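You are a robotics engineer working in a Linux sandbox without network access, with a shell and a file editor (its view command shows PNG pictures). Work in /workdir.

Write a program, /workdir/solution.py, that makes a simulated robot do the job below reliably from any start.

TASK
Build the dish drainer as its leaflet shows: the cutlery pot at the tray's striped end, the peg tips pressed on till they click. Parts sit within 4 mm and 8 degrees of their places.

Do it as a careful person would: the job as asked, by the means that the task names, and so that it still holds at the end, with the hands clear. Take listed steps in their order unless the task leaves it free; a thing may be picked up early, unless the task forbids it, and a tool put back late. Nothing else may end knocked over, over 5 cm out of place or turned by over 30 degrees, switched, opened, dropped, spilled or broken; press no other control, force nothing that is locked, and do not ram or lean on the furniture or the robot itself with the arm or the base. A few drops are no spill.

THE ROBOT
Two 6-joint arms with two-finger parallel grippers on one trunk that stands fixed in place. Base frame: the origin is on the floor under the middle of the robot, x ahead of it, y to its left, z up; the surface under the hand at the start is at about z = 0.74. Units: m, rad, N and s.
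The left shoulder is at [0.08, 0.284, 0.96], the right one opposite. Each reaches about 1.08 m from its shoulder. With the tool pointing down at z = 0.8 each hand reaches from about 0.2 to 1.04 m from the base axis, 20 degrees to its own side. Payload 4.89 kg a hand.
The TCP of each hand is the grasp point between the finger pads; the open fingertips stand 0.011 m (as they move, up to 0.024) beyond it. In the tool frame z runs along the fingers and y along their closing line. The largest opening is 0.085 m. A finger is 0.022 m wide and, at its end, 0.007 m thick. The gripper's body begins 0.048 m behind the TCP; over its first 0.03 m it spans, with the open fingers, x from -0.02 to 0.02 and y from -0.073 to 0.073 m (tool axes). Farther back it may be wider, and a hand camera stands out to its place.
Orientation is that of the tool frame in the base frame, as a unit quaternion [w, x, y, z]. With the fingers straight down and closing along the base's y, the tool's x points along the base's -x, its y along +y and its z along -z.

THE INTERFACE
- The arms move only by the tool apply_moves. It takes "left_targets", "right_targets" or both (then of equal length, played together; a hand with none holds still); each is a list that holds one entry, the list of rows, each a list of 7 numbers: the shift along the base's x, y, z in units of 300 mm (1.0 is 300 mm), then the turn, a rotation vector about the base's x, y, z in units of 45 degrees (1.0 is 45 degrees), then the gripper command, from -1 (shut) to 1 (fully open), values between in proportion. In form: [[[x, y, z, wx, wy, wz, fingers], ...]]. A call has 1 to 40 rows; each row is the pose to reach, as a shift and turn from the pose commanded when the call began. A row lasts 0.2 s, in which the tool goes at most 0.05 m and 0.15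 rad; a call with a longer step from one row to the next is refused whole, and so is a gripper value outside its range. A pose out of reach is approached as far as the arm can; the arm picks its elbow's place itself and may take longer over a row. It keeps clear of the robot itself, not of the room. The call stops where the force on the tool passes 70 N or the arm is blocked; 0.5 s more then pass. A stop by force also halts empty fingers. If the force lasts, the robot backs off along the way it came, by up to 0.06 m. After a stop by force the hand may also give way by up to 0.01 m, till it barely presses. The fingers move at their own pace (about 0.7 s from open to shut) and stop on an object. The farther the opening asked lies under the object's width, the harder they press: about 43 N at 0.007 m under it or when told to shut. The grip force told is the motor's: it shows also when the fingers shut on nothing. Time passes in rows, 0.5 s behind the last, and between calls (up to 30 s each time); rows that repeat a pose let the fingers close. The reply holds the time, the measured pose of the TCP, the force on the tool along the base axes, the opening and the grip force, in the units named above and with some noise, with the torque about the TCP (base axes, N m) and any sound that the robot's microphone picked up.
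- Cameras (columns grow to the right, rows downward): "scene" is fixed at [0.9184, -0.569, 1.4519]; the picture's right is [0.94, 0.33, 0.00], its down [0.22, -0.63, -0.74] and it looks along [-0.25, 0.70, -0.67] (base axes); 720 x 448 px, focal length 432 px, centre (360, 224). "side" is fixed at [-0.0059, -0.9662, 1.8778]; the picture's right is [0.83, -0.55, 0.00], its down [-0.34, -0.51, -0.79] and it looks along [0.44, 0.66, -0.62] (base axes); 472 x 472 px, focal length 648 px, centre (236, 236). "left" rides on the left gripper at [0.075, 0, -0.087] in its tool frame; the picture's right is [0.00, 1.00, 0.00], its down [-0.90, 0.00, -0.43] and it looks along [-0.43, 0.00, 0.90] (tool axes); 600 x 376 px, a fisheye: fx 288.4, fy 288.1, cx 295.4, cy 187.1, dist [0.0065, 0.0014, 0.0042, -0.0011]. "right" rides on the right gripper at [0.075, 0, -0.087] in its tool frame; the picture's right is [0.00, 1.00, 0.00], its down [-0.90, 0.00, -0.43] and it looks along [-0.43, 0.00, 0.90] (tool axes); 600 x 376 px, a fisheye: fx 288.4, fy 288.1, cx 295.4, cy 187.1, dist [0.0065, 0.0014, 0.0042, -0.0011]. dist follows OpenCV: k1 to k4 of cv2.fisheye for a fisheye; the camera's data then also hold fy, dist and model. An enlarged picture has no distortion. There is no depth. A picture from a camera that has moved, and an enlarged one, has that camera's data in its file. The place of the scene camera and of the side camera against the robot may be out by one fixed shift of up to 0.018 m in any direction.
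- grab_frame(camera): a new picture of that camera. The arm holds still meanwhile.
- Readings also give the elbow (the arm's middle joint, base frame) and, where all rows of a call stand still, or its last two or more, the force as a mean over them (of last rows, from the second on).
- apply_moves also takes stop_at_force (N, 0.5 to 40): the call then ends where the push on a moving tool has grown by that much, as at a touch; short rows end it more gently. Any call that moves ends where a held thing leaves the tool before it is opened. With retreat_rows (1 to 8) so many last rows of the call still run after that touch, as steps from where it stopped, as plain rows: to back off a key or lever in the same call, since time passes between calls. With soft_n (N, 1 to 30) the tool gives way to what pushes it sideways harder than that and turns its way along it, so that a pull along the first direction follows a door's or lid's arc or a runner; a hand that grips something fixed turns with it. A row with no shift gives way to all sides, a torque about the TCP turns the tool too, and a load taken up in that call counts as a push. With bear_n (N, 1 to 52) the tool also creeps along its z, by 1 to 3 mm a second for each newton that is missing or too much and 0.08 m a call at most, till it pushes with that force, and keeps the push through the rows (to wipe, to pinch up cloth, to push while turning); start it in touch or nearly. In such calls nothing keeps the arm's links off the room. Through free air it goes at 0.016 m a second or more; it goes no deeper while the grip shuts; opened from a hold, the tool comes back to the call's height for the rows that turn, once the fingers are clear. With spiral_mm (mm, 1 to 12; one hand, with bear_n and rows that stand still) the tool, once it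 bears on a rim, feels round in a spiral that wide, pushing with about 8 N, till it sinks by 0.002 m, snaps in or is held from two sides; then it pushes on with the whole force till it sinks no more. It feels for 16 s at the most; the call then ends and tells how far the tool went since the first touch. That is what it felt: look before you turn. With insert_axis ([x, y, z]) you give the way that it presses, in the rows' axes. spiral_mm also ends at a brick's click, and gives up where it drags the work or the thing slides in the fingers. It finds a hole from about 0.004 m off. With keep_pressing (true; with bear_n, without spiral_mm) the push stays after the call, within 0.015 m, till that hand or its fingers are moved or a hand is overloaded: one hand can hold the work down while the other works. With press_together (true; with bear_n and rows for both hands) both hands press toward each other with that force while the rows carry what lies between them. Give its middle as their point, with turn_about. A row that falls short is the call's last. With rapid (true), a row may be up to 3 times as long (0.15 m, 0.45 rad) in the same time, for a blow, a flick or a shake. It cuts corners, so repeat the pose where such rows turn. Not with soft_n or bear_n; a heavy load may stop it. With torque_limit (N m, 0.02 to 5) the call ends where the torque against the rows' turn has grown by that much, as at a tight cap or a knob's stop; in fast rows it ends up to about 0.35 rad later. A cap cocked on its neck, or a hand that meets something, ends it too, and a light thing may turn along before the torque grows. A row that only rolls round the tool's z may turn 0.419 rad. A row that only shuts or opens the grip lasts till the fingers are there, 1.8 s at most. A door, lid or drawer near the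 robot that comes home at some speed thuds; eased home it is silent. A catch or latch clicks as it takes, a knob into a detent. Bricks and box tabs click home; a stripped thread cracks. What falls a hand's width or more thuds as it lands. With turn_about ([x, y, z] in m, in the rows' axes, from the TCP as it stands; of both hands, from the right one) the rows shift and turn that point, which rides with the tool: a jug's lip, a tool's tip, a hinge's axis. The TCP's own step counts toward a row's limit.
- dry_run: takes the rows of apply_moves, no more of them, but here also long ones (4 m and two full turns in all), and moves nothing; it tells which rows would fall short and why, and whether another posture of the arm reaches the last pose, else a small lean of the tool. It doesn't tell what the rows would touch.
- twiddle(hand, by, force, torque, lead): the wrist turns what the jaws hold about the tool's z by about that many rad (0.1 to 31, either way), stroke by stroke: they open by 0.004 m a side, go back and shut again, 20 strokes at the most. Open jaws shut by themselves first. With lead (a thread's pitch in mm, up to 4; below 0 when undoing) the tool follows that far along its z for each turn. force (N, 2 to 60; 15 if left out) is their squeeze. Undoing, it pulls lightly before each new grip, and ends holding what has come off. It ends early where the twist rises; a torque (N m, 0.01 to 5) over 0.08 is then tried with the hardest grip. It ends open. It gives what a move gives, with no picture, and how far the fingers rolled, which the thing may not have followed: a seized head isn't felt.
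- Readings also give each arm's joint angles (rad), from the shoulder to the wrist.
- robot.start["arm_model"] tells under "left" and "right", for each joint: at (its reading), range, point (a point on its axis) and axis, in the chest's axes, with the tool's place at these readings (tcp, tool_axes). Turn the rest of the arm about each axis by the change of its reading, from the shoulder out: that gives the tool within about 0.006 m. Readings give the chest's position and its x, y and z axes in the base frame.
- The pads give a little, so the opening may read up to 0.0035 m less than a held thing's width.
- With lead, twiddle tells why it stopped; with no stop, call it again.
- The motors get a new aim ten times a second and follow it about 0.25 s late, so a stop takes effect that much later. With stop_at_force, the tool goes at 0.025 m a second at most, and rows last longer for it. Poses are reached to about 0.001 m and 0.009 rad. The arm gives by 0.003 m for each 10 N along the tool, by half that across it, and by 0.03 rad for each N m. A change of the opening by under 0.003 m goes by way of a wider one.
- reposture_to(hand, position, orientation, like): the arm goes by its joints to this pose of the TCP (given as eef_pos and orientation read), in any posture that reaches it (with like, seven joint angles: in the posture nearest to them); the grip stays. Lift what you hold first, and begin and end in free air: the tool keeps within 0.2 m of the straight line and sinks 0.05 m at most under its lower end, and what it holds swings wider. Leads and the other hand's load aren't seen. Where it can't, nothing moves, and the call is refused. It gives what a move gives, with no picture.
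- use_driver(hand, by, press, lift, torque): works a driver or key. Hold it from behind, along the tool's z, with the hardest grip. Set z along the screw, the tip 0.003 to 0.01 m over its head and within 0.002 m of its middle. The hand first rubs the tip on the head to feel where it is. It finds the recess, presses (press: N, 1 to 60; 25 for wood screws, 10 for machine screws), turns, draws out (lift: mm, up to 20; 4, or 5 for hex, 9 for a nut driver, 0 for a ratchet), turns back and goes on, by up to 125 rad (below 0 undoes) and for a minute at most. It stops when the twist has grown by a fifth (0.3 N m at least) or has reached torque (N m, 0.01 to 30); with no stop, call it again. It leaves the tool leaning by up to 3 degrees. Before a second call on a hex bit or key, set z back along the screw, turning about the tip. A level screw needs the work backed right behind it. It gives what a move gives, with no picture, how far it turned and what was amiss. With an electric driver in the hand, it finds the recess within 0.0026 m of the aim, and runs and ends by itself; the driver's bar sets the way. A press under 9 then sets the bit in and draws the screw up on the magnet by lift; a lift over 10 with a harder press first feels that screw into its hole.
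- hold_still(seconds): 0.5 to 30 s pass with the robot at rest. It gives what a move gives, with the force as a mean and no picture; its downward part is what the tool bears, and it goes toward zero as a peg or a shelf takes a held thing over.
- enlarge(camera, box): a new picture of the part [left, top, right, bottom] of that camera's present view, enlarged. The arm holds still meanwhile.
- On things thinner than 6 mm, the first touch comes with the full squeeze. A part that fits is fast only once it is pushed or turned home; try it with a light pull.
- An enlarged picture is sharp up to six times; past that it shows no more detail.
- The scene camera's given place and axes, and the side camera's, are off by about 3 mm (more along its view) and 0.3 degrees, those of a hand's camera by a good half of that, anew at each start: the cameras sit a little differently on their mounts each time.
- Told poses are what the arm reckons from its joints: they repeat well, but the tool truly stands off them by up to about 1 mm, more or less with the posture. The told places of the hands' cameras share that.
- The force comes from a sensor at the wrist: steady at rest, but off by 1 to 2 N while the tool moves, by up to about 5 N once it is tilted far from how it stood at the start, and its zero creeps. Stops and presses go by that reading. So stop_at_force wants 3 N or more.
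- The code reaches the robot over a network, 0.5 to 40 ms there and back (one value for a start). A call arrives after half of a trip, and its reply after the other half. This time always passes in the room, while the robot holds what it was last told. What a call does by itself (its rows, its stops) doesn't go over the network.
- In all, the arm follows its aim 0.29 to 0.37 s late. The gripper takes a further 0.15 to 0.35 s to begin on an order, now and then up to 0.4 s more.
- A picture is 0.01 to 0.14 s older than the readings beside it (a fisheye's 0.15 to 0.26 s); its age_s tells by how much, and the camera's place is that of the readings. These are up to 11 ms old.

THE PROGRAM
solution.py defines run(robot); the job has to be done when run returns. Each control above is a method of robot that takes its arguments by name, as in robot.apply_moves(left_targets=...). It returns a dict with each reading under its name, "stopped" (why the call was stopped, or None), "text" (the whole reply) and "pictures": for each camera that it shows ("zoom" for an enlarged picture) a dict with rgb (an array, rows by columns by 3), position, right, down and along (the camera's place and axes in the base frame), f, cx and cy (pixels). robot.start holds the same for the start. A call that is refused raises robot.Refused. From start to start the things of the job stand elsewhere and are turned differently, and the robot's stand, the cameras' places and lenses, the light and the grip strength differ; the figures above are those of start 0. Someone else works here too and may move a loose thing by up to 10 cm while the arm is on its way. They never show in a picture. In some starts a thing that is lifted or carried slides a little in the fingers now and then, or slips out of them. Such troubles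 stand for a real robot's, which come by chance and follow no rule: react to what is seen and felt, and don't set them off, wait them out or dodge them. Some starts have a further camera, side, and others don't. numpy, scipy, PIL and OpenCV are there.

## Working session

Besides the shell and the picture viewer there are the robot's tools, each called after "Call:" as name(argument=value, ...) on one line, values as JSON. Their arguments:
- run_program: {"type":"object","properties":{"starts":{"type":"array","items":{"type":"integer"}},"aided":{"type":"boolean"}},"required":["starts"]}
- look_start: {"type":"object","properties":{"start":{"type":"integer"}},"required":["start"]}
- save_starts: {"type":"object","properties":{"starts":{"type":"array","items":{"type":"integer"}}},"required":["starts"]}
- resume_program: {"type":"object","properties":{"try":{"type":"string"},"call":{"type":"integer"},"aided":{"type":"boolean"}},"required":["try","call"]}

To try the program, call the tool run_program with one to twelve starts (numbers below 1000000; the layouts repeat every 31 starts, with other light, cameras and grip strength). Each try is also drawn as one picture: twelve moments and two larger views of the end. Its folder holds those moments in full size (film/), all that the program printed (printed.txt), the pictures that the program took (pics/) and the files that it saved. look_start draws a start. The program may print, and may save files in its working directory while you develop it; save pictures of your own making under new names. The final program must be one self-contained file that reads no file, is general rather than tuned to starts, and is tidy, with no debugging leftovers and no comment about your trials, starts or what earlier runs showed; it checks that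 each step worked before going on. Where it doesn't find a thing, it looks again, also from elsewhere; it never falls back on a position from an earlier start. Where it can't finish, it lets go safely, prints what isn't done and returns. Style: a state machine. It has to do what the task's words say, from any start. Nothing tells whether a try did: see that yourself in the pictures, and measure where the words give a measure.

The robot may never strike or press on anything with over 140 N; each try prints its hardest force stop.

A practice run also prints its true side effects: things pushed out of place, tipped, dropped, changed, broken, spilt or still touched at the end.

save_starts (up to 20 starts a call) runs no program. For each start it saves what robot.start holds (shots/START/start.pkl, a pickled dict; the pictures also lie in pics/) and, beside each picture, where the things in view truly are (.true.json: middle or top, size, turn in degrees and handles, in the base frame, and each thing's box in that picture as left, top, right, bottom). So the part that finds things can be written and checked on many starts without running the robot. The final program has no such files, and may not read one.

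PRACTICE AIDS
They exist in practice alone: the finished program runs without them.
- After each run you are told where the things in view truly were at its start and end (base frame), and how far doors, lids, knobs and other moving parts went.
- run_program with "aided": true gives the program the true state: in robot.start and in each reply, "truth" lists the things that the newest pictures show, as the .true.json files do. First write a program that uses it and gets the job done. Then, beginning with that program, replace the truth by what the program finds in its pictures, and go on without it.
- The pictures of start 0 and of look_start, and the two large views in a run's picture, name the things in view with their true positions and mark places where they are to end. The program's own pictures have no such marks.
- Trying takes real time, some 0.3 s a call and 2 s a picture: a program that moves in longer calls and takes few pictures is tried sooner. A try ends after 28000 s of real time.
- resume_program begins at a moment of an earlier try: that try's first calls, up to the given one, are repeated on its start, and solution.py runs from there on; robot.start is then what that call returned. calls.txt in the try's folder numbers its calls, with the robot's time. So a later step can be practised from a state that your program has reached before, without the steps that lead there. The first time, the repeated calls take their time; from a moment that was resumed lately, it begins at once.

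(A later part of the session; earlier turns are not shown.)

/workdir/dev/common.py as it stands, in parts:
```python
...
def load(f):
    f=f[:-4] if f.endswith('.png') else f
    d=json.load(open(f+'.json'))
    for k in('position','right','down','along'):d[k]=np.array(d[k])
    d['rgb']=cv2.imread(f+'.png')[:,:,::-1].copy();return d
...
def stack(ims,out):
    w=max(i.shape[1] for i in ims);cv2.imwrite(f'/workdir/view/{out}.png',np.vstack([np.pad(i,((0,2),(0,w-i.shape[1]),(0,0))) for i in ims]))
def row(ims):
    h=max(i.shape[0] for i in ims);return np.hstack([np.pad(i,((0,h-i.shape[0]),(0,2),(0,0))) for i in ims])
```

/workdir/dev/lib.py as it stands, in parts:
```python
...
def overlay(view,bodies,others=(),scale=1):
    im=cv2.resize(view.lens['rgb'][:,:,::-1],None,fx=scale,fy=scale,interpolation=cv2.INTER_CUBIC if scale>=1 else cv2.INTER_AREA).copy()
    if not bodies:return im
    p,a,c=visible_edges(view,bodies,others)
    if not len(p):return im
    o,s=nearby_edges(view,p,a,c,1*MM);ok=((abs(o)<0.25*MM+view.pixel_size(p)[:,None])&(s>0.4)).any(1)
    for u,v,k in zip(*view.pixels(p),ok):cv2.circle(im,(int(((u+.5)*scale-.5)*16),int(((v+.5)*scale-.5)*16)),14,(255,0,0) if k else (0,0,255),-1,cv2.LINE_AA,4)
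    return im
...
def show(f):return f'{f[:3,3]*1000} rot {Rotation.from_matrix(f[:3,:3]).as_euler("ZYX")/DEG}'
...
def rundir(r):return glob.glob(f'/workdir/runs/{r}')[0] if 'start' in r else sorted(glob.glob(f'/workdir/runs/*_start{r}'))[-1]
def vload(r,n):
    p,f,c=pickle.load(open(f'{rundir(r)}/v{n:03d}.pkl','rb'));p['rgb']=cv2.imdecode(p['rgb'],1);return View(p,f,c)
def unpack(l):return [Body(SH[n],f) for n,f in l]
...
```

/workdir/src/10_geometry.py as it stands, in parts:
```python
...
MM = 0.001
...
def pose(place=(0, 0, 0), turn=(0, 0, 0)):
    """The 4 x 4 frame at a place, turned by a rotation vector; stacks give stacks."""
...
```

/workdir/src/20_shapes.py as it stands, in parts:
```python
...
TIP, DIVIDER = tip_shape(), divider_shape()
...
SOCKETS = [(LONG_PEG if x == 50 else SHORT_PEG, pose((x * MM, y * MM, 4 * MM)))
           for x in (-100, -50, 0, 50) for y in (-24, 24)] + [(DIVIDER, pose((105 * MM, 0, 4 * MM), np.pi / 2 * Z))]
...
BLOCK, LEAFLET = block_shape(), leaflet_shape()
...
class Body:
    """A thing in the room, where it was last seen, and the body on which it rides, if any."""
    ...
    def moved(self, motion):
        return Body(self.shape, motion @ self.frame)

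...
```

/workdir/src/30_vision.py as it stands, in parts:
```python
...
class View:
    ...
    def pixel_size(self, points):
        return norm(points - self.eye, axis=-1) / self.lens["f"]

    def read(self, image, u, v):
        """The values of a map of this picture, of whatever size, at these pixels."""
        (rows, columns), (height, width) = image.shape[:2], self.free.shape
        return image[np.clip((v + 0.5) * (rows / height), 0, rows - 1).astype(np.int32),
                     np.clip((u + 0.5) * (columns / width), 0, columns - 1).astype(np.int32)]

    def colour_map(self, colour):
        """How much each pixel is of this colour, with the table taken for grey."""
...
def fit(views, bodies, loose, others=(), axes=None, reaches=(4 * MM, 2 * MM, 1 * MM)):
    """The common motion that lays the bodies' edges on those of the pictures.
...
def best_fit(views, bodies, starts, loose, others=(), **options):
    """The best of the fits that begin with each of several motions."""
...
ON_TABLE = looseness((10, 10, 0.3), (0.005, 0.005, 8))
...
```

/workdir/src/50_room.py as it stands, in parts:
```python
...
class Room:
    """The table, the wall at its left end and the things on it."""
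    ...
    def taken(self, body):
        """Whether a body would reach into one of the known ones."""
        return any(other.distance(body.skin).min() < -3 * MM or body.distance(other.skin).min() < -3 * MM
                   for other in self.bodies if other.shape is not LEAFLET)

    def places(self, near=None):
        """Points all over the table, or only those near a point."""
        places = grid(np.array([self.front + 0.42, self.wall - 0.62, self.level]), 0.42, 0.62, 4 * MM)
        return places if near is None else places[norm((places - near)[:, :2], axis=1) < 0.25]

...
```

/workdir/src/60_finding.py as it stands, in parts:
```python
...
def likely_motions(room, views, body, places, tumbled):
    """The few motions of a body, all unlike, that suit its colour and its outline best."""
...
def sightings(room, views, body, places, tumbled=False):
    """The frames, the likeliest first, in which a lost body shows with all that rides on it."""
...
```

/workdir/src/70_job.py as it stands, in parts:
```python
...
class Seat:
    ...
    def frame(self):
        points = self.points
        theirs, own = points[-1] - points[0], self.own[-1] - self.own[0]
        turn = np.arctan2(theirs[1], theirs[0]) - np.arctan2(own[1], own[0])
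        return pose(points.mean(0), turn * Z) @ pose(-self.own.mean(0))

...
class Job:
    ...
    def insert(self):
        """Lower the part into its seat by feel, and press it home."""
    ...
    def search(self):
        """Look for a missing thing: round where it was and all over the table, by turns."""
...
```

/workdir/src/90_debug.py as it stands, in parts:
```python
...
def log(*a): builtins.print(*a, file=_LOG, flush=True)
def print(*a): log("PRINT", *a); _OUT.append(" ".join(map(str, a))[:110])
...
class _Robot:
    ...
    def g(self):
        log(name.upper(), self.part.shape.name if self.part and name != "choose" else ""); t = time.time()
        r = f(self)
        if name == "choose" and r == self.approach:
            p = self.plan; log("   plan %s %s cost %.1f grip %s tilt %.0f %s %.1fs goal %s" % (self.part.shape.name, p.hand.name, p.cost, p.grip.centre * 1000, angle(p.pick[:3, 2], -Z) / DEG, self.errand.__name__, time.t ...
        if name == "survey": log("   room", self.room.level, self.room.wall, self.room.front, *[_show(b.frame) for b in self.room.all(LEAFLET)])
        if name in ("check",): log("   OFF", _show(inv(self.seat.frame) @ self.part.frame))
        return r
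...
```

View /workdir/view/a.png

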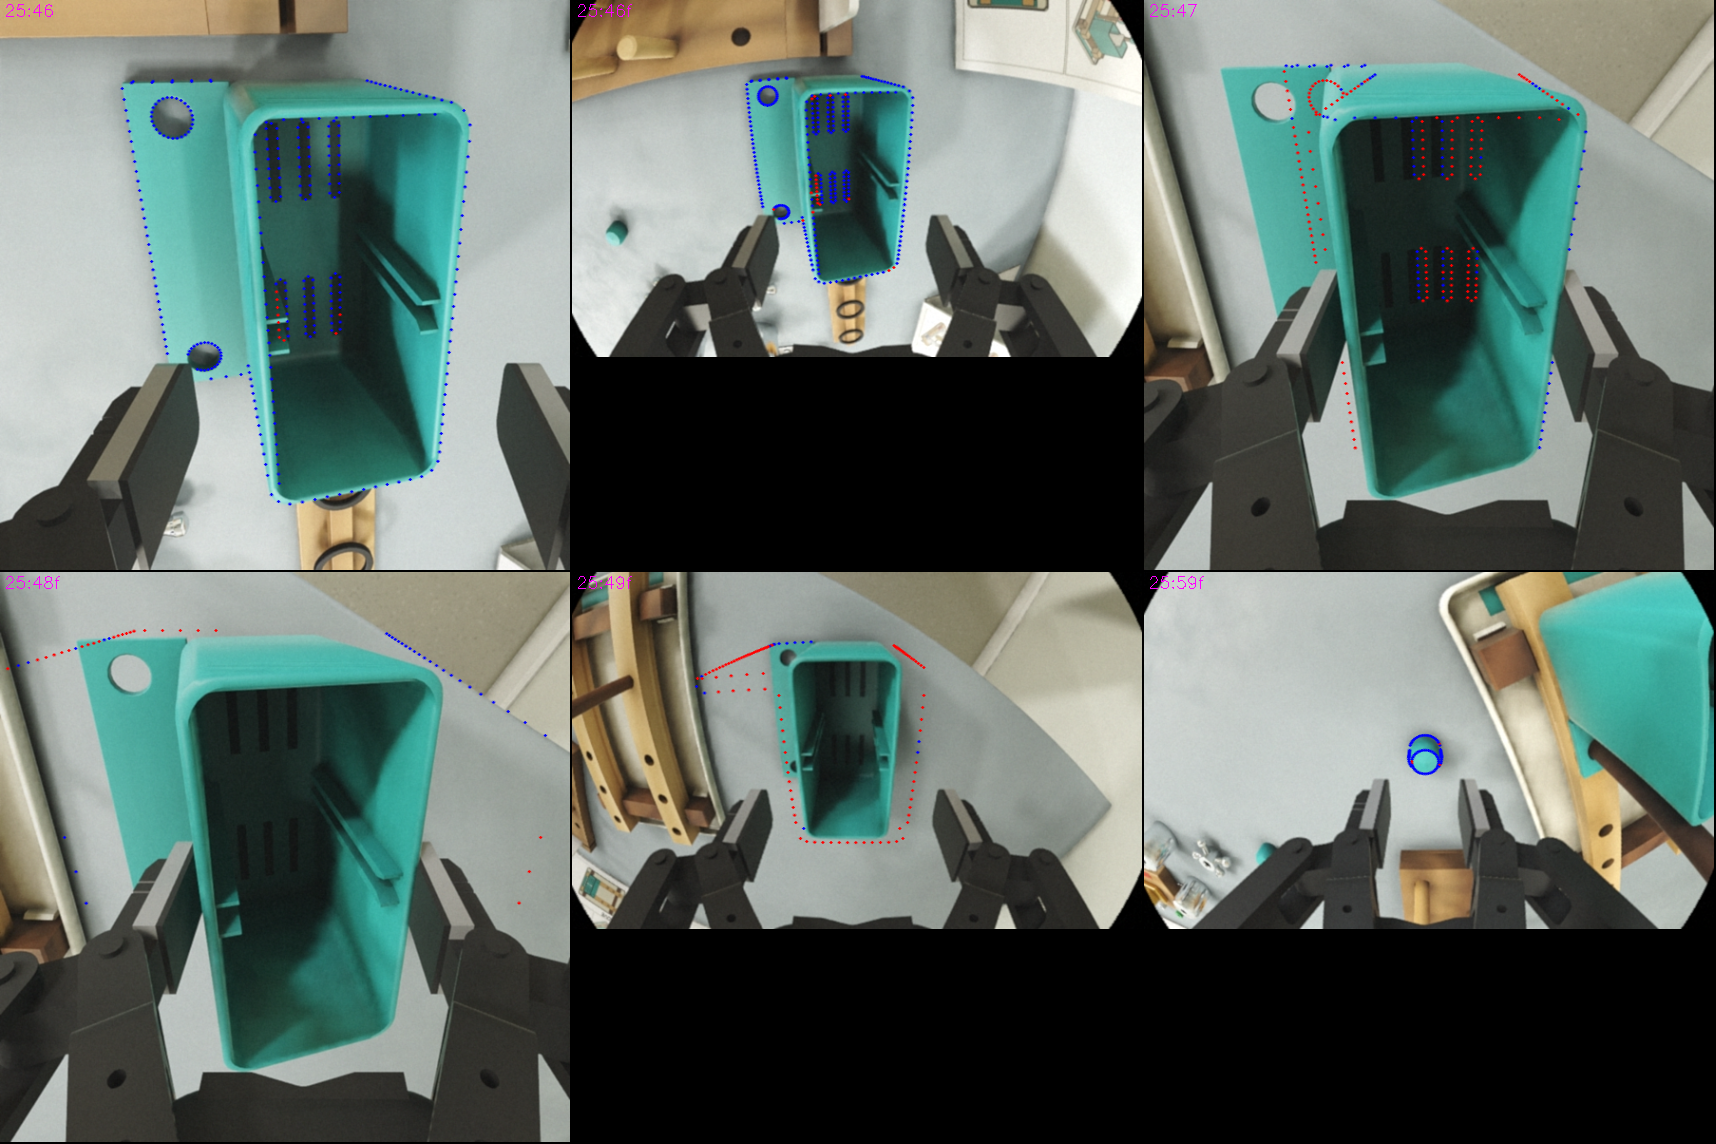

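```bash
cd /workdir && for s in 18 22 24; do echo == $s; W=150 dev/lg $s 7 16 "PRINT Setback"  | grep -vE "^ c[0-9]+ .* g0$|^RECOVER|^RESUME"; done
```

```text
== 18
 OFF [-0.7 -0.2 0.1] r[0.2 0 0]
CHOOSE 
 plan rail left cost 0.0 grip [0 0 15] tilt 0 carry 0.4s goal [606.5 64.6 757.4] r[-21.7 0 0]
APPROACH rail
 #12 v32 rail(1) None
PRINT Setback in approach: the rail is not where it should be.
SEARCH rail
 gone v35 rail True 0.47 748/810
 gone v35 rail False 0.31 243/540
 gone v35 rail True 0.00 233/282
 find#9 v35 rail 53 [853.8 357 740.9] r[-6.4 0 0.2] 17.6s
CONFIRM rail
== 22
 #11 v30 bearer(1) 0.95 n328 d[0.1 0.2 0.1] t[0 0 -0.2] -> [618.1 -63.1 744.7] r[2.7 0 0]
 OFF [0.1 0.2 0.1] r[-0.2 0 0]
CHOOSE 
 plan rail left cost 0.3 grip [0 0 15] tilt 0 carry 0.0s goal [562.7 39 756.6] r[-87 0 0]
APPROACH rail
 #12 v32 rail(1) None
PRINT Setback in approach: the rail is not where it should be.
SEARCH rail
 gone v35 rail True 0.17 782/825
 gone v35 rail True 0.17 519/562
 gone v35 rail False 0.00 130/282
 find#9 v35 rail 30 [689.9 284.6 740.8] r[179.7 -0.2 0.1] 18.4s
CONFIRM rail
== 24
APPROACH tray
 #0 v14 tray(1) 0.99 n384 d[0.2 0.6 -0.3] t[0 0 -0.1] -> [657.4 111.3 740.7] r[-168.9 0 0]
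DRAW_TRAY tray
 c35 t86 l n4 [640 203 771.6] F [-0.2 0.2 0.3] w0.0 g21
PRINT Setback in draw_tray: the fingers did not get the tray.
CHOOSE 
 plan tray left cost 0.1 grip [0 -93.5 15] tilt 0 draw_tray 0.0s goal [597.4 41.3 740.7] r[-168.9 0 0]
APPROACH tray
 #1 v16 tray(1) None
PRINT Setback in approach: the tray is not where it should be.
SEARCH tray
 gone v19 tray True 0.15 572/714
 gone v19 tray True 0.16 682/787
 find#9 v19 tray 8 [663.3 43.3 740.5] r[-169.4 0 0] 1.9s
CONFIRM tray
```

```bash
cd /workdir && for s in 19 26 13; do echo == $s; W=150 dev/lg $s 7 22 "PRINT Setback"  | grep -vE "^ c[0-9]+ .* g0$|^RECOVER|^RESUME"; done
```

```text
== 19
APPROACH bearer
 #2 v18 bearer(1) 0.97 n294 d[-0.7 0.3 0.4] t[0 0 -0.1] -> [756.7 448.7 740.9] r[176.6 0 0]
GRASP bearer
 c46 t105 l n4 [757.2 448.8 775.3] F [0 -0.1 -0.1] w0.0 g31
PRINT Setback in grasp: the fingers did not get the bearer.
CHOOSE 
 plan bearer left cost 0.1 grip [0 0 19] tilt 0 carry 0.0s goal [582.5 179.6 745] r[5 0 0]
APPROACH bearer
 #3 v20 bearer(1) None
PRINT Setback in approach: the bearer is not where it should be.
SEARCH bearer
 gone v23 bearer True 0.07 504/560
 gone v23 bearer False 0.23 299/625
 find#9 v23 bearer 16 [823.3 398.8 766.5] r[-3.1 -0.3 178.7] 5.6s
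CONFIRM bearer
 confirm#4 v26 bearer starts 1 0.21 n468 [581.1 179.5 739.6] r[5.4 1.8 0.4]
CONFIRM bearer
 confirm#5 v29 bearer starts 12 0.98 n537 [823.4 399 741.2] r[-3.1 -0.1 0]
--
GRASP rail
 c137 t255 l n4 [953.4 101.5 773.2] F [-1 0.1 4.3] w26.0 g38
 c138 t257 l n7 [953.5 101.2 800.4] F [-0.4 -0.1 -1.8] w26.0 g38
SET_ASIDE rail
 c139 t259 l n22 [882.3 224.3 815.5] F [0.3 -0.1 -0.2] w0.0 g28 stopped in row 12 (left hand): the held thing left the tool
PRINT Setback in set_aside: the rail has slipped out of the fingers.
SEARCH rail
 gone v55 rail True 0.16 755/804
 gone v55 rail False 0.50 27/820
 gone v55 rail True 0.30 766/811
 find#10 v55 rail 19 [938.3 150.3 741.4] r[97.2 -0.1 -0.4] 21.6s
CONFIRM rail
 confirm#24 v58 rail starts 1 0.20 n762 [641.1 80.4 756.5] r[-85.1 0.9 1.2]
CONFIRM rail
--
GRASP divider
 c287 t524 r n4 [907.1 -133.9 851.6] F [-0.1 0.3 0.4] w4.0 g35
 c288 t526 r n7 [907.2 -133.7 881.4] F [-0.2 0.6 0.2] w4.0 g35
CARRY divider
 c289 t528 r n21 [888 -134.7 1001.1] F [-0.6 0.3 0.1] w0.0 g30 stopped in row 7 (right hand): the held thing left the tool
PRINT Setback in carry: the divider has slipped out of the fingers.
SEARCH divider
 gone v108 divider True 0.17 327/447
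 gone v108 divider False 0.00 0/447
 gone v108 divider False 0.89 321/447
 find#11 v108 divider 0 [] 28.4s
CONFIRM divider
 confirm#68 v111 divider starts 1 0.37 n144 [607.2 -16.8 784.8] r[-88.3 -1 2.6]
CONFIRM divider
== 26
 find#2 v12 pot 3 [959.4 -328.8 739.8] r[-125.2 0 0] 9.4s
 find#3 v12 rail 6 [779.5 240.6 742] r[4 0 0] 12.1s
 find#4 v12 rail 2 [670.9 333.5 741.9] r[-7.6 0 0] 9.3s
 find#5 v12 bearer 9 [689.5 528 740.6] r[-154.9 0 0] 4.5s
 find#6 v12 bearer 8 [729.1 408.5 741] r[-170.1 0 0] 2.2s
 find#7 v12 tip 2 [562.4 -276.3 739.7] r[0 0 0] 0.4s
 find#8 v12 tip 2 [1035.3 -387.7 740] r[0 0 0] 0.5s
PRINT Setback in survey: the peg block does not show.
SURVEY 
 find#9 v18 peg block 2 [801.8 -181.5 740.7] r[0.2 0 0] 7.0s
 room 0.7406657391441778 0.598 0.382 [1026 136 740] r[3 0 0]
CHOOSE 
 plan tray left cost 0.0 grip [-148.5 0 15] tilt 0 draw_tray 0.1s goal [602.6 40.3 740.9] r[-97.6 0 0]
APPROACH tray
 #0 v20 tray(1) 0.99 n423 d[-0.2 -1.2 -0.1] t[0 0 -0.1] -> [842.4 39.1 740.8] r[-97.7 0 0]
DRAW_TRAY tray
 c49 t124 l n4 [862.4 186.1 771.5] F [-0.2 -0.1 0.8] w4.0 g18
 c50 t134 l n12 stop_a=15 [623.1 187.5 771.4] F [2.2 0.4 0.5] w4.0 g18
--
 OFF [-0.3 -0.3 0] r[0 0 0]
CHOOSE 
 plan tip right cost 3.2 grip [0 0 10] tilt 20 carry 0.0s goal [649 -9.4 881] r[0 0 0]
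APPROACH tip
 #53 v80 tip(1) None
PRINT Setback in approach: the tip is not where it should be.
SEARCH tip
 gone v83 tip True 0.03 272/272
 gone v83 tip False 0.00 0/0
 gone v83 tip False 0.00 0/0
 find#10 v83 tip 0 [] 0.2s
CONFIRM tip
 confirm#54 v86 tip starts 1 0.48 n156 [650.8 -14 880.5] r[-0.7 2.4 -2.9]
CONFIRM tip
 confirm#55 v89 tip starts 1 0.04 n273 [564 -276.6 739.7] r[0 0 0]
CONFIRM tip
PRINT Setback in confirm: the tip does not show.
SEARCH tip
 gone v95 tip False 0.00 0/0
 gone v95 tip False 0.00 0/0
 gone v95 tip False 0.00 0/0
 find#11 v95 tip 18 [591.1 -207.9 740.6] r[0 -1.6 2.6] 11.3s
CONFIRM tip
--
 confirm#62 v116 tip starts 1 0.58 n246 [1062.1 15 805.3] r[-0.3 38.9 -178.2]
CONFIRM tip
 confirm#63 v119 tip starts 1 0.48 n187 [1055.5 9.4 772] r[130.7 25.6 -91.1]
CONFIRM tip
PRINT Setback in confirm: the tip does not show.
SEARCH tip
 gone v122 tip True 0.04 271/271
 gone v122 tip False 0.00 0/83
 gone v122 tip False 0.00 0/174
 find#12 v122 tip 0 [] 0.4s
CONFIRM tip
 confirm#64 v125 tip starts 1 0.35 n192 [644.6 -13.4 886.4] r[0.4 -3.5 -8.2]
CONFIRM tip
 confirm#65 v128 tip starts 1 0.05 n272 [561.5 -275.6 739.8] r[0 0 0]
CONFIRM tip
PRINT Setback in confirm: the tip does not show.
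SEARCH tip
 gone v134 tip False 0.00 0/0
 gone v134 tip False 0.50 154/351
 gone v134 tip False 0.00 0/0
 find#13 v134 tip 16 [589.7 -208.6 739.9] r[0 -0.3 -1] 6.8s
CONFIRM tip
== 13
 #19 v39 rail(1) 1.00 n302 d[0.5 -0.4 -0.2] t[0 0 0] -> [771.6 320.1 741.5] r[-0.1 0 0]
GRASP rail
 c105 t193 l n4 [771.7 320.2 771.7] F [0.1 0.3 0.5] w26.0 g30
 c106 t195 l n7 [771.6 320 801.5] F [0.1 0.2 -0.1] w0.0 g24 stopped in row 7 (left hand): the held thing left the tool
PRINT Setback in grasp: the rail has slipped out of the fingers.
SEARCH rail
 gone v42 rail False 0.90 753/825
 gone v42 rail True 0.18 434/823
 gone v42 rail False 0.90 753/825
 find#9 v42 rail 34 [771.7 320.1 741.1] r[-0.4 -0.1 -0.3] 11.2s
CONFIRM rail
 confirm#20 v45 rail starts 14 0.92 n770 [772 320.3 741.6] r[-0.4 0 0]
CHOOSE 
 plan rail left cost 0.1 grip [0 0 15] tilt 0 carry 0.0s goal [626.1 76.3 757.5] r[32 0 0]
APPROACH rail
```

```bash
cd /workdir && grep -nE "find#|confirm#|plan tip|PRINT|tip\(1\)|calibrate" runs/010_start26/log.txt | sed -E 's/ +/ /g;s/\[ /[/g;s/ \]/]/g' | cut -c1-140
```

```text
4: calibrate 0.87 [-0.1 1.8 -0.2] r[-0.1 0.1 -0.]
6: calibrate 0.83 [-0.1 1.8 -0.3] r[-0.1 0. -0.]
8: calibrate 0.80 [0. 1.9 -0.4] r[-0. -0. -0.]
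11: calibrate 0.87 [1.6 -0.1 -1.9] r[-0.1 -0.1 -0.1]
13: calibrate 0.80 [1.4 -0.1 -1.6] r[-0.1 -0.1 -0.1]
15: calibrate 0.84 [1.3 -0.1 -1.4] r[-0. -0.1 -0.]
24: find#0 v12 tray 4 [842.6 40.3 740.9] r[-97.6 -0. -0.] 13.5s
25: find#1 v12 peg block 0 [] 33.3s
26: find#2 v12 pot 3 [959.4 -328.8 739.8] r[-125.2 0. -0.] 9.4s
27: find#3 v12 rail 6 [779.5 240.6 742.] r[4. 0. -0.] 12.1s
28: find#4 v12 rail 2 [670.9 333.5 741.9] r[-7.6 0. -0.] 9.3s
29: find#5 v12 bearer 9 [689.5 528. 740.6] r[-154.9 -0. -0.] 4.5s
30: find#6 v12 bearer 8 [729.1 408.5 741.] r[-170.1 -0. -0.] 2.2s
31: find#7 v12 tip 2 [562.4 -276.3 739.7] r[-0. -0. -0.] 0.4s
32: find#8 v12 tip 2 [1035.3 -387.7 740.] r[0. 0. 0.] 0.5s
33:PRINT Setback in survey: the peg block does not show.
44: find#9 v18 peg block 2 [801.8 -181.5 740.7] r[0.2 -0. 0.] 7.0s
255: plan tip right cost 0.0 grip [0. 0. 10.] tilt 0 carry 0.0s goal [550.7 3.5 881.4] r[0. 0. 0.]
258: track#47 v73 tip(1) share 0.95 n184 d[0.8 0.2 0.1] t[-0. 0. -0.] -> [563.2 -276.1 739.8] r[-0. -0. -0.]
266: track#48 v74 tip(1) share 0.99 n63 d[-0.1 -0.1 -0.2] t[0.1 -0.2 -0.] -> [550.2 2.9 942.9] r[-0.1 -0.4 0.3]
278: track#52 v78 tip(1) share 0.99 n182 d[-0.3 -0.3 -0.] t[0. -0. -0.] -> [550.8 3.5 881.] r[0. -0. 0.]
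281: plan tip right cost 3.2 grip [0. 0. 10.] tilt 20 carry 0.0s goal [649. -9.4 881.] r[0. 0. 0.]
285: track#53 v80 tip(1) None
286:PRINT Setback in approach: the tip is not where it should be.
299: find#10 v83 tip 0 [] 0.2s
304: confirm#54 v86 tip starts 1 share 0.48 n156 [650.8 -14. 880.5] r[-0.7 2.4 -2.9]
309: confirm#55 v89 tip starts 1 share 0.04 n273 [564. -276.6 739.7] r[-0. -0. -0.]
311:PRINT Setback in confirm: the tip does not show.
327: find#11 v95 tip 18 [591.1 -207.9 740.6] r[-0. -1.6 2.6] 11.3s
334: confirm#56 v98 tip starts 1 share 0.05 n272 [1035.3 -388. 740.] r[-0. -0. 0.]
339: confirm#57 v101 tip starts 1 share 0.32 n202 [651.5 -14.1 875.4] r[-1.1 -1.5 -5.2]
344: confirm#58 v104 tip starts 1 share 0.03 n280 [562.7 -276.2 739.8] r[-0. -0. -0.]
349: confirm#59 v107 tip starts 8 share 0.68 n280 [590.5 -208.3 740.2] r[-0.7 -1.4 -0.5]
354: confirm#60 v110 tip starts 1 share 0.44 n127 [1175. 240.6 997.9] r[-3.3 25.6 -178.5]
359: confirm#61 v113 tip starts 1 share 0.24 n133 [648.4 -119.9 754.1] r[-5.8 -0.4 -63.2]
364: confirm#62 v116 tip starts 1 share 0.58 n246 [1062.1 15. 805.3] r[-0.3 38.9 -178.2]
369: confirm#63 v119 tip starts 1 share 0.48 n187 [1055.5 9.4 772.] r[130.7 25.6 -91.1]
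371:PRINT Setback in confirm: the tip does not show.
384: find#12 v122 tip 0 [] 0.4s
389: confirm#64 v125 tip starts 1 share 0.35 n192 [644.6 -13.4 886.4] r[0.4 -3.5 -8.2]
394: confirm#65 v128 tip starts 1 share 0.05 n272 [561.5 -275.6 739.8] r[-0. -0. -0.]
396:PRINT Setback in confirm: the tip does not show.
413: find#13 v134 tip 16 [589.7 -208.6 739.9] r[0. -0.3 -1.] 6.8s
421: confirm#66 v137 tip starts 1 share 0.08 n271 [1035.2 -388.8 740.] r[-0. -0. -0.]
426: confirm#67 v140 tip starts 1 share 0.28 n211 [649.3 -15.3 876.3] r[0.8 0.9 -8.4]
431: confirm#68 v143 tip starts 1 share 0.05 n283 [563.8 -276.1 739.8] r[-0. -0. -0.]
436: confirm#69 v146 tip starts 8 share 0.86 n281 [590.6 -208.3 740.3] r[-0. -0.3 -1.]
439: plan tip right cost 0.1 grip [0. 0. 10.] tilt 1 carry 0.0s goal [649. -9.4 881.] r[0. 0. 0.]
442: track#70 v148 tip(1) share 0.93 n184 d[-0.3 -0.5 -0.] t[0. -0. 0.8] -> [590.3 -208.8 740.2] r[0.8 -0.3 -1.]
450: track#71 v149 tip(1) share 0.98 n63 d[0.6 0.2 -0.4] t[0.1 -0.1 -0.] -> [679.6 -23.7 911.5] r[0.1 -0.1 0.2]
462: track#75 v153 tip(1) share 0.96 n180 d[-0.5 -0.1 -0.1] t[0. -0. -0.] -> [649.2 -8.9 881.1] r[-0. -0. 0.]
677:PRINT The drainer is built.
```

View /workdir/runs/010_start26/film.png

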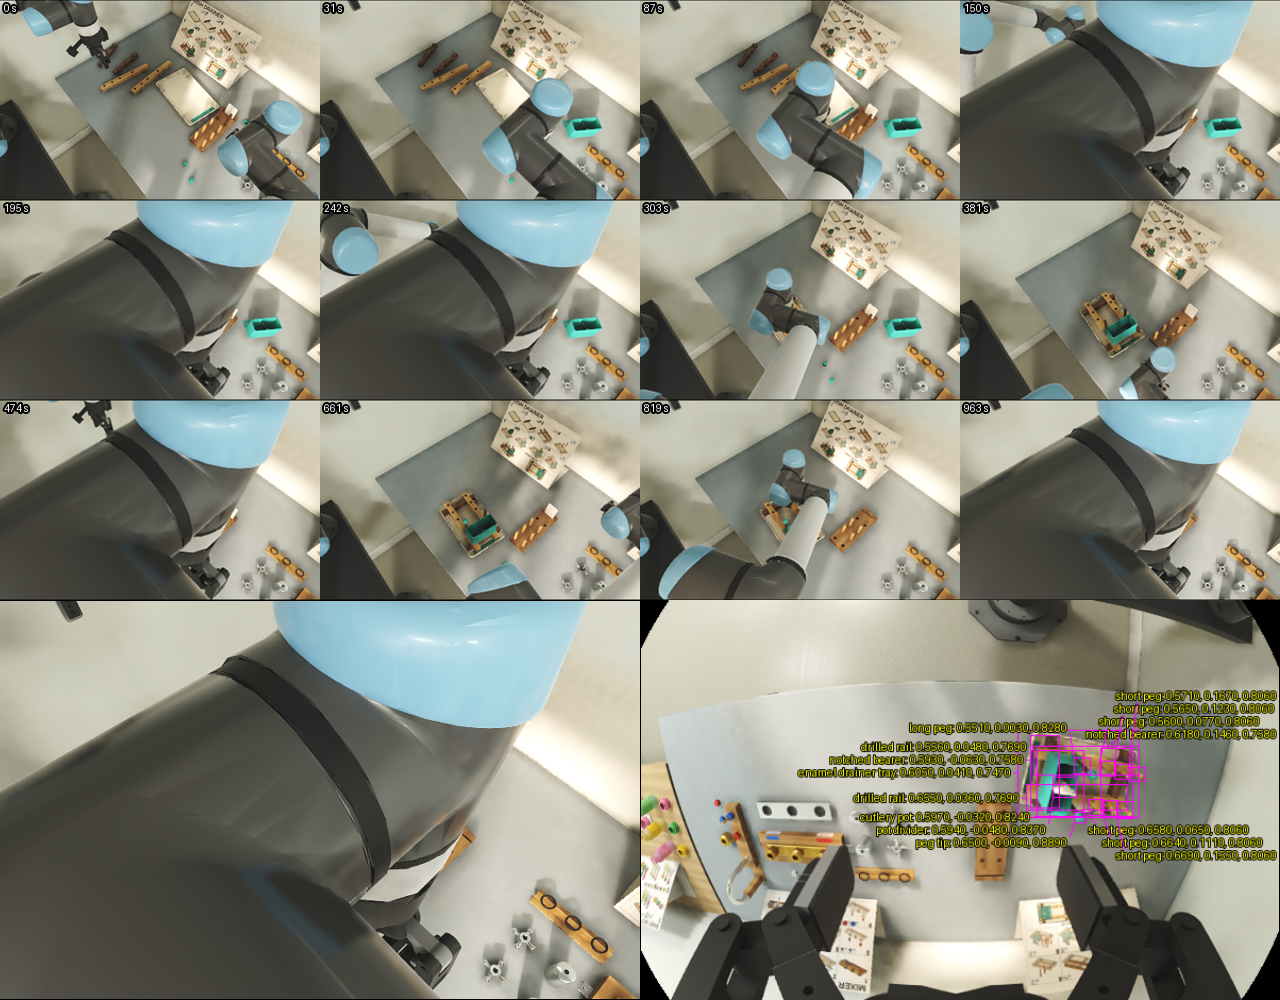

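```bash
cd /workdir && export OMP_NUM_THREADS=1 && cat > /tmp/a.py <<'E'
import sys;sys.path.insert(0,'/workdir/dev')
from lib import *
r='26'
tip=Body(TIP,pose((0.5895,-0.209,0.74)))
ims=[]
for n in (7,8,9,105,106,107,144,145,146):
    v=vload(r,n);f=fit([v],[tip],ON_TABLE,reaches=(6*MM,3*MM,2*MM,1*MM))
    print(n,v.eye,f.share,f.seen,(f.motion@tip.frame)[:3,3]*1000, v.pixel_size(tip.centre)*1000)
    if n in(7,8,9,105,106,107):ims.append(overlay(v,[tip.moved(f.motion)],(),1))
blk=Body(BLOCK,pose((0.8018,-0.1815,0.74)));grp=[blk]+[Body(s,blk.frame@k) for s,k in SOCKETS]
for n in range(7,19):
    v=vload(r,n);f=fit([v],grp,ON_TABLE,reaches=(6*MM,3*MM,2*MM,1*MM));print(n,v.eye,f.share,f.seen,show(f.motion@blk.frame))
stack([row(ims[:3]),row(ims[3:])],'a')
E
python /tmp/a.py
```

```text
7 [ 0.28 -0.26  1.17] 0.9530140996449852 89 [ 590.33 -208.67  739.99] 1.8173333540446053
8 [ 0.51 -0.26  1.17] 0.9022625264033878 108 [ 591.27 -208.44  739.99] 1.4838936216433098
9 [ 0.71 -0.26  1.14] 0.0 0 [ 589.5 -209.   740. ] 1.4374230383364315
105 [ 0.47 -0.26  1.05] 0.900659955624113 95 [ 591.29 -208.48  740.03] 0.21821724933083725
106 [ 0.59 -0.18  1.05] 0.9329431619231968 92 [ 590.23 -207.8   740.03] 0.25029214201432337
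107 [ 0.47 -0.1   1.05] 0.8824450546931094 92 [ 590.01 -208.4   740.02] 0.25225262136196397
144 [ 0.49 -0.3   1.05] 0.9227525407594359 94 [ 591.02 -207.75  740.03] 0.23946241281061792
145 [ 0.61 -0.22  1.05] 0.955323417548196 92 [ 590.55 -208.    740.06] 0.24845928527807365
146 [ 0.49 -0.14  1.05] 0.9688762104810791 97 [ 590.   -208.38  740.04] 0.22304359939125604
7 [ 0.28 -0.26  1.17] 0.7930853796379604 316 [ 803.85 -181.57  740.06] rot [0.05 0.   0.  ]
8 [ 0.51 -0.26  1.17] 0.9098039124467546 989 [ 804.47 -181.91  740.45] rot [-0.17 -0.   -0.  ]
9 [ 0.71 -0.26  1.14] 0.9090967160871173 790 [ 802.75 -180.41  740.31] rot [-0.16  0.    0.  ]
10 [0.28 0.26 1.17] 1.0 28 [ 801.95 -180.46  740.  ] rot [ 0.81 -0.    0.  ]
11 [0.5  0.26 1.17] 0.7919735511821073 765 [ 800.62 -180.08  739.81] rot [ 0.11 -0.   -0.  ]
12 [0.71 0.26 1.15] 0.8435297026187908 818 [ 801.4  -180.38  739.88] rot [ 0.4 -0.  -0. ]
13 [ 0.23 -0.16  1.17] 0.8767660806099496 185 [ 804.62 -181.48  740.01] rot [0.93 0.   0.  ]
14 [ 0.46 -0.16  1.16] 0.8723903334300956 826 [ 803.69 -181.96  740.02] rot [0.12 0.   0.  ]
15 [ 0.66 -0.16  1.14] 0.8280545445146299 878 [ 803.09 -181.01  740.08] rot [ 0.02 -0.    0.  ]
16 [0.22 0.16 1.17] 0.0 0 [ 801.8 -181.5  740. ] rot [0. 0. 0.]
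17 [0.45 0.16 1.17] 0.7970394811329714 476 [ 801.9  -181.78  739.89] rot [ 0.32 -0.    0.  ]
18 [0.66 0.16 1.14] 0.8301494411763457 946 [ 801.35 -181.82  739.9 ] rot [ 0.1 -0.  -0. ]
```

View /workdir/view/a.png

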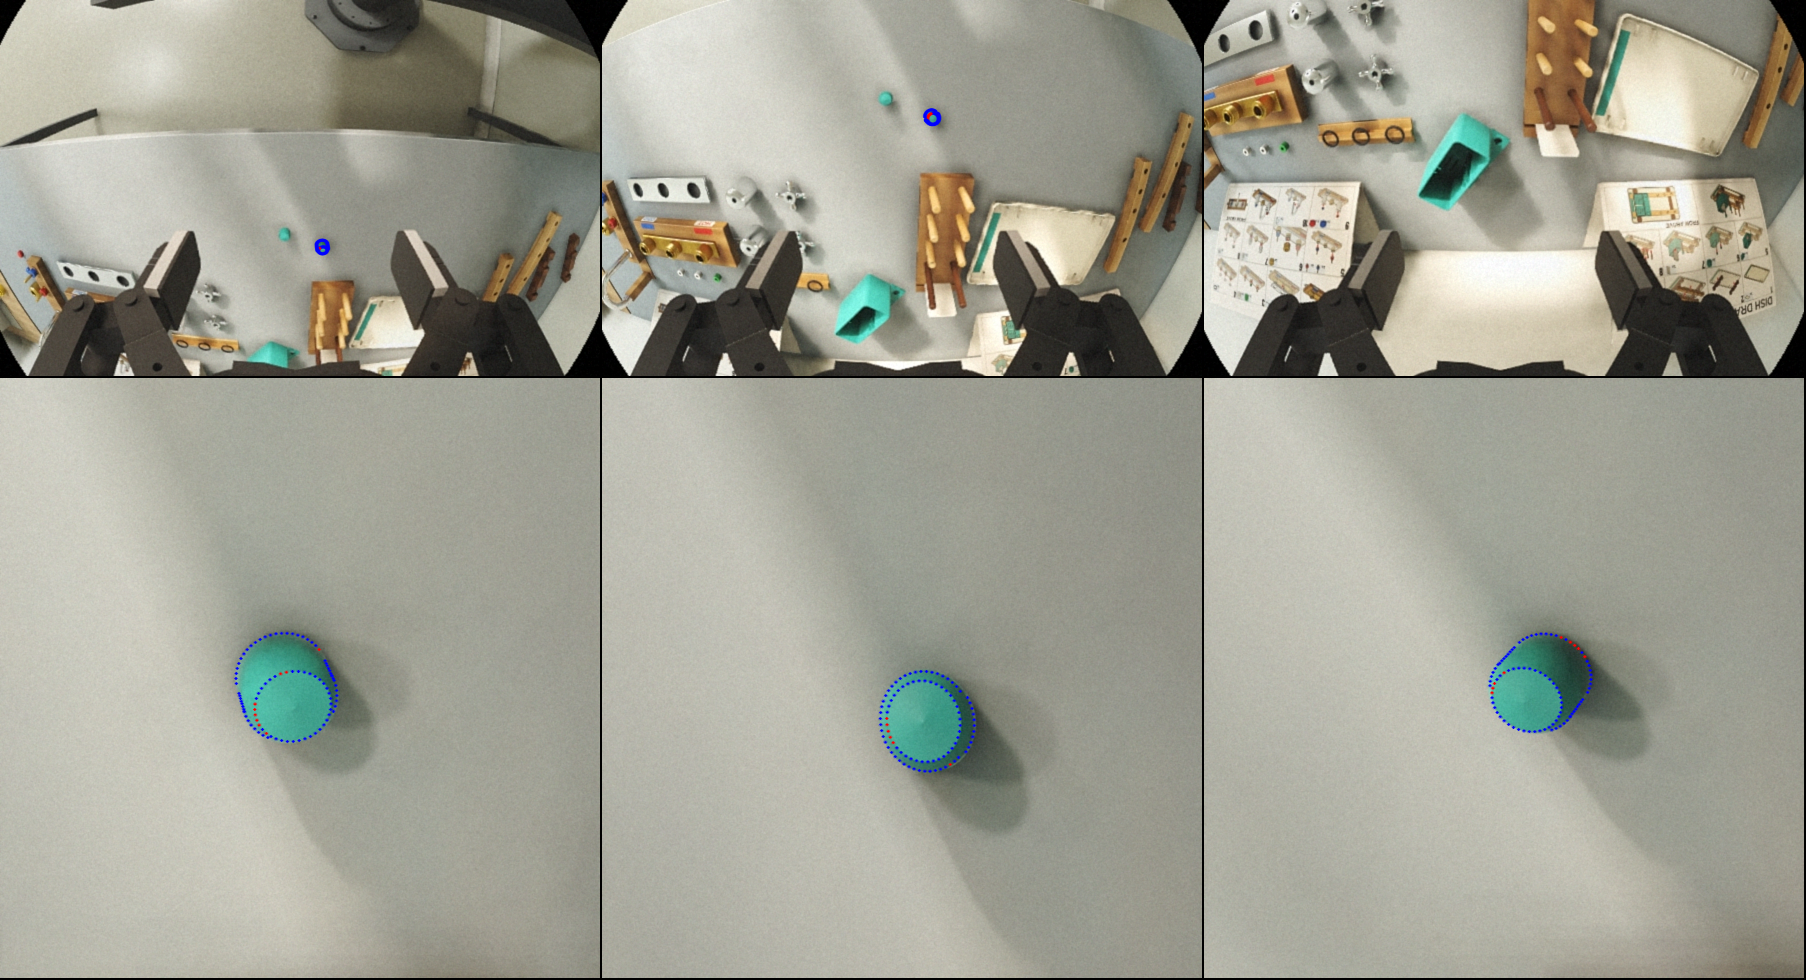

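```bash
cd /workdir && export OMP_NUM_THREADS=1 && cat > /tmp/a.py <<'E'
import sys;sys.path.insert(0,'/workdir/dev')
from lib import *
r='26'
S=pickle.load(open(rundir(r)+'/sightings.pkl','rb'))
for i in (1,8):
    ns,grp,bodies,(lv,wall,front),npl,tum,res,tr=S[i]
    room=Room();room.level,room.wall,room.front=lv,wall,front;room.bodies=unpack(bodies);g=unpack(grp);room.lost=g
    for b in g[1:]:b.base=g[0]
    views=[vload(r,n) for n in ns];body=g[0]
    for m in likely_motions(room,views,body,room.places(),False):
        f=best_fit(views,g,[m],ON_TABLE,room.bodies,reaches=(6*MM,3*MM,2*MM));print(i,show(m),'->',show(f.motion),'%.2f'%f.share,f.seen,room.taken(body.moved(f.motion)))
v=views[1];cv2.imwrite('view/a.png',np.vstack([np.hstack([np.dstack([v.colour_map('teal')*255]*3) for v in views[:3]]),np.hstack([np.dstack([v.colour_map('wood')*255]*3) for v in views[:3]]),np.hstack([v.lens['rgb'][...,::-1] for v in views[3:]])]))
E
python /tmp/a.py
```

```text
1 [ 794. -182.  740.] rot [0. 0. 0.] -> [ 794.87 -183.97  739.52] rot [-0.05  0.    0.  ] 0.48 3773 False
1 [ 786. -182.  740.] rot [-178.63    0.      0.  ] -> [ 788.61 -181.72  739.35] rot [-179.96   -0.     -0.  ] 0.36 3648 False
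1 [ 802. -182.  740.] rot [-178.63    0.      0.  ] -> [ 801.58 -181.58  739.35] rot [-179.66    0.     -0.  ] 0.57 3596 False
1 [ 794. -170.  740.] rot [5.5 0.  0. ] -> [ 796.22 -172.44  740.23] rot [ 6.35 -0.    0.  ] 0.33 3593 False
1 [ 798. -170.  740.] rot [-173.13    0.      0.  ] -> [ 798.43 -170.25  739.92] rot [-172.67    0.     -0.  ] 0.33 3446 True
1 [ 794. -178.  740.] rot [-5.5  0.   0. ] -> [ 792.91 -180.89  740.05] rot [-4.5  0.  -0. ] 0.39 3817 False
1 [ 786. -178.  740.] rot [175.88   0.     0.  ] -> [ 788.95 -177.34  739.79] rot [177.69  -0.     0.  ] 0.35 3701 False
1 [ 778. -178.  740.] rot [-175.88    0.      0.  ] -> [ 776.51 -178.46  739.75] rot [-176.21    0.      0.  ] 0.27 3569 False
1 [ 818. -182.  740.] rot [0. 0. 0.] -> [ 813.24 -179.89  740.03] rot [ 0.02  0.   -0.  ] 0.40 3640 False
1 [ 774. -182.  740.] rot [178.63   0.     0.  ] -> [ 773.99 -181.58  739.43] rot [179.25  -0.    -0.  ] 0.26 3618 False
8 [ 590. -210.  740.] rot [0. 0. 0.] -> [ 590.3  -208.6   739.73] rot [ 0. -0. -0.] 0.88 370 False
8 [762. -86. 740.] rot [0. 0. 0.] -> [762.16 -89.65 739.85] rot [-0. -0.  0.] 0.54 299 True
8 [ 938. -266.  740.] rot [0. 0. 0.] -> [ 938.97 -266.05  739.85] rot [ 0. -0. -0.] 0.47 183 True
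8 [1074. -366.  740.] rot [0. 0. 0.] -> [1055.31 -355.12  739.96] rot [ 0. -0.  0.] 0.48 103 False
8 [1058. -366.  740.] rot [0. 0. 0.] -> [1056.73 -354.77  739.96] rot [0. 0. 0.] 0.31 96 False
8 [ 878. -102.  740.] rot [0. 0. 0.] -> [ 879.92 -105.4   739.92] rot [-0. -0.  0.] 0.58 222 True
8 [ 954. -326.  740.] rot [0. 0. 0.] -> [ 947.39 -325.74  740.  ] rot [-0. -0.  0.] 0.28 47 True
8 [1066. -378.  740.] rot [0. 0. 0.] -> [0. 0. 0.] rot [0. 0. 0.] 0.00 0 False
8 [ 966. -306.  740.] rot [0. 0. 0.] -> [ 955.29 -304.51  739.99] rot [-0. -0.  0.] 0.29 35 True
8 [1042. -386.  740.] rot [0. 0. 0.] -> [1035.33 -387.7   740.01] rot [0. 0. 0.] 1.00 23 False[ WARN:0@10.053] global loadsave.cpp:1063 imwrite_ Unsupported depth image for selected encoder is fallbacked to CV_8U.
```

```bash
cd /workdir && export OMP_NUM_THREADS=1 && cat > /tmp/a.py <<'E'
import glob,re,numpy as np
for d in sorted(glob.glob('runs/00[89]_*')+glob.glob('runs/010_*')):
    L=open(d+'/log.txt').read().split('\n');st=None;ev=[];first=False;k=0
    for l in L:
        if re.match('[A-Z_]+ ',l) and not l.startswith('PRINT'):
            st=l.split()[0];first=True
            if st=='GRASP':k+=1
        if 'slipped' in l:ev.append('%d:DROP %s'%(k,l.split('the ')[1].split(' has')[0]))
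        if 'not where' in l:ev.append('%d:moved? %s'%(k,l.split('the ')[1].split(' is')[0]))
        m=re.search(r'track#\d+ v\d+ (.*)\(1\) share (\S+) n\d+ d\[(.*?)\] t\[(.*?)\]',l)
        if m and st in('CARRY','SET_ASIDE') and first:
            first=False;dd=np.array(m[3].split(),float);t=np.array(m[4].split(),float)
            if np.linalg.norm(dd)>1.7 or np.linalg.norm(t)>2.5:ev.append('%d:%s dz%.1f d%.1f t%.0f'%(k,m[1],dd[2],np.linalg.norm(dd),np.linalg.norm(t)))
    print(d[5:],'; '.join(ev))
E
python /tmp/a.py
```

```text
008_start0 1:bearer dz-2.7 d2.7 t0; 2:bearer dz-0.6 d4.7 t0
008_start11 2:bearer dz-0.4 d3.4 t0
008_start25 
008_start27 11:divider dz-7.0 d7.1 t1
008_start7 1:bearer dz2.8 d2.8 t2; 1:bearer dz-2.8 d2.8 t0
008_start9 2:bearer dz-0.0 d2.8 t0; 6:rail dz-0.7 d3.4 t0; 7:rail dz-3.7 d5.1 t0; 9:moved? tray; 11:moved? tray; 12:moved? tray
009_start1 2:bearer dz0.4 d2.4 t0
009_start10 1:bearer dz0.0 d2.0 t0
009_start12 10:divider dz1.8 d1.9 t0
009_start13 2:bearer dz-1.7 d1.7 t3; 4:DROP rail
009_start14 
009_start15 2:bearer dz1.5 d1.9 t0; 10:divider dz1.5 d2.1 t0
009_start17 
009_start25 2:bearer dz0.4 d3.2 t1; 4:DROP rail; 5:DROP rail
009_start3 8:DROP pot; 9:pot dz-2.9 d2.9 t0; 9:moved? long peg; 9:moved? long peg; 9:moved? long peg; 9:moved? long peg; 9:moved? long peg; 9:moved? long peg; 9:moved? long peg
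009_start4 7:long peg dz0.1 d2.1 t2; 11:divider dz2.0 d2.5 t0
009_start5 2:bearer dz0.2 d1.9 t0
009_start8 3:rail dz-2.2 d2.2 t0; 7:DROP pot
010_start13 4:DROP rail
010_start18 2:moved? rail
010_start19 1:moved? bearer; 3:bearer dz-1.9 d1.9 t0; 5:DROP rail; 12:DROP divider
010_start20 1:bearer dz-2.8 d3.1 t0; 10:divider dz1.7 d2.0 t1
010_start21 
010_start22 2:bearer dz-4.4 d4.8 t0; 2:moved? rail; 3:rail dz-5.2 d5.2 t1; 5:rail dz-12.6 d12.6 t3; 10:tip dz-6.2 d6.2 t0
010_start23 2:bearer dz-3.1 d3.2 t0; 10:divider dz1.8 d1.9 t0
010_start24 0:moved? tray; 2:bearer dz-5.5 d5.6 t3; 3:rail dz-2.6 d2.6 t0; 4:rail dz-2.0 d2.0 t0; 8:tip dz1.5 d1.7 t1
010_start25 2:bearer dz1.9 d1.9 t0; 7:moved? pot; 8:moved? pot; 9:moved? tip
010_start26 2:bearer dz-3.8 d4.5 t0; 8:moved? tip; 10:divider dz1.2 d1.9 t0
010_start28 2:bearer dz-3.2 d3.4 t0; 10:divider dz1.2 d2.3 t1
010_start3 1:bearer dz-2.2 d2.3 t0
```

```bash
cd /workdir && for s in 24 26 28; do W=130 dev/lg $s 0 19 "^CARRY bearer" | tail -20 | grep -E "#|stop_a|bear_n|OFF"; echo; done;  W=130 dev/lg 22 0 5 "^(CARRY|SET_ASIDE) (rail|tip|bearer)" | grep -E "#" | grep -vE "tray|peg"
```

```text
 #11 v36 bearer(1) 0.96 n170 d[0.8 0.2 -5.5] t[-0.6 3.3 -0.1] -> [501.5 13.6 769.3] r[-79.1 -0.3 -3.2]
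 #12 v38 tray(2) 0.99 n512 d[-0.4 0.3 0] t[0 0 0.1] -> [603.7 34.6 740.7] r[-168.8 0 0]
 c99 t193 l n8 stop_a=7 [495.5 13.1 787] F [-0.1 -0.2 -0.9] w72.8 g27
 c100 t194 l n3 stop_a=10 [495.7 13.2 782.8] F [-0.2 0.2 2.7] w72.8 g27
 c101 t196 l n4 bear_n=9 [495.4 13.1 782.7] F [1.2 0.2 8.8] w72.8 g27
 #13 v40 tray(2) 0.99 n588 d[0.2 -0.4 -0.7] t[0 0 -0.1] -> [603.9 34.2 740] r[-169 0 0]
 #14 v40 bearer(1) 0.96 n324 d[-0.1 -0.2 0.2] t[0 0 0.2] -> [500.8 13.9 744.2] r[-78.8 0 0]
 OFF [0.2 -0.1 0.2] r[0.2 0 0]

 #8 v32 bearer(1) 1.00 n100 d[0.3 2.4 -3.8] t[-0.2 0 0] -> [593.7 -100.9 771.1] r[-7.1 0.2 -0.3]
 #9 v34 tray(2) 1.00 n133 d[-0.1 -0.7 0.1] t[0 0 -0.1] -> [605.4 40 740.6] r[-97 0 0]
 c87 t190 l n8 stop_a=7 [591.9 -70.9 784.8] F [1.1 0.8 2.5] w72.9 g20
 c88 t192 l n3 stop_a=10 [591.2 -70.4 780.9] F [1.1 1.6 4.4] w72.9 g20
 c89 t193 l n4 bear_n=9 [591.2 -70.6 780.8] F [0.4 2.8 8.8] w72.9 g21
 #10 v36 tray(2) 1.00 n324 d[-0.3 0 -0.1] t[0 0 0.1] -> [605.1 40.1 740.5] r[-96.9 0 0]
 #11 v36 bearer(1) 0.96 n324 d[-0.4 0.1 -0.1] t[0 0 0.1] -> [592 -64 744.4] r[-6.9 0 0]
 OFF [-0.4 0.1 -0.1] r[0.1 0 0]

 #8 v26 bearer(1) 0.93 n88 d[-1.2 0.1 -3.2] t[0 -0.1 0] -> [481.7 105.2 771.4] r[-94.9 0 0.2]
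 #9 v28 tray(2) 1.00 n252 d[0.4 -0.1 0] t[0 0 0] -> [568.2 95.5 740.7] r[175.2 0 0]
 c74 t148 l n8 stop_a=7 [467.7 103.5 784.4] F [0.8 0 -0.1] w73.0 g21
 c75 t149 l n3 stop_a=10 [467.9 103.9 780.7] F [1 1.3 2.3] w73.0 g21
 c76 t151 l n4 bear_n=9 [468.1 103.9 780.7] F [-0.1 1.5 7] w73.0 g22
 #10 v30 tray(2) 1.00 n249 d[0.1 -0.2 0.1] t[0 0 -0.1] -> [568.2 95.3 740.8] r[175.1 0 0]
 #11 v30 bearer(1) 0.87 n296 d[0.2 -0.4 0] t[0 0 0.3] -> [463.9 103.9 744.8] r[-94.6 0 0]
 OFF [0.4 0.3 0] r[0.3 0 0]

 #3 v19 bearer(1) 0.92 n95 d[0.9 0.1 0.1] t[0 0 -0.1] -> [628.5 186.4 864.9] r[3 -0.4 0]
 #8 v26 bearer(1) 0.95 n160 d[0.1 -1.9 -4.4] t[0.1 0 0] -> [618.2 -65.1 769.8] r[3.2 -0.2 0.1]
 #16 v44 rail(1) 0.78 n158 d[-0.2 -0.1 -5.2] t[0 -0.5 1.2] -> [509.8 400.3 769.2] r[-178.9 0.5 0]
 #19 v49 rail(1) 1.00 n84 d[0 -0.7 0.1] t[0.1 0 0] -> [468.1 28.6 912.6] r[-86.6 0 0.1]
 #21 v51 bearer(1) 0.74 n269 d[0.1 0 0] t[0 0 0.2] -> [607.1 147 744.5] r[3.2 0 0]
 #26 v56 rail(1) 0.90 n116 d[0.1 -1 -12.6] t[-3.3 -0.2 0] -> [742.3 43.6 885.2] r[-86.8 -3.5 0.2]
 #28 v58 bearer(1) 0.86 n238 d[0.1 0.3 0] t[0 0 -0.3] -> [606.9 147 744.8] r[2.9 0 0]
 #29 v58 bearer(1) 0.91 n170 d[0.2 0 0] t[0 0 0] -> [617.7 -62.4 744.9] r[2.8 0 0]
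 #54 v84 tip(1) 0.99 n63 d[-0.4 -0.3 0] t[0 0.1 0] -> [563.8 -5 943] r[0 0.3 -0.1]
 #60 v91 tip(1) 0.98 n67 d[0 0 -6.2] t[0.2 -0.4 0] -> [664.4 -0.2 936.3] r[-0.5 -0.3 0.2]
```

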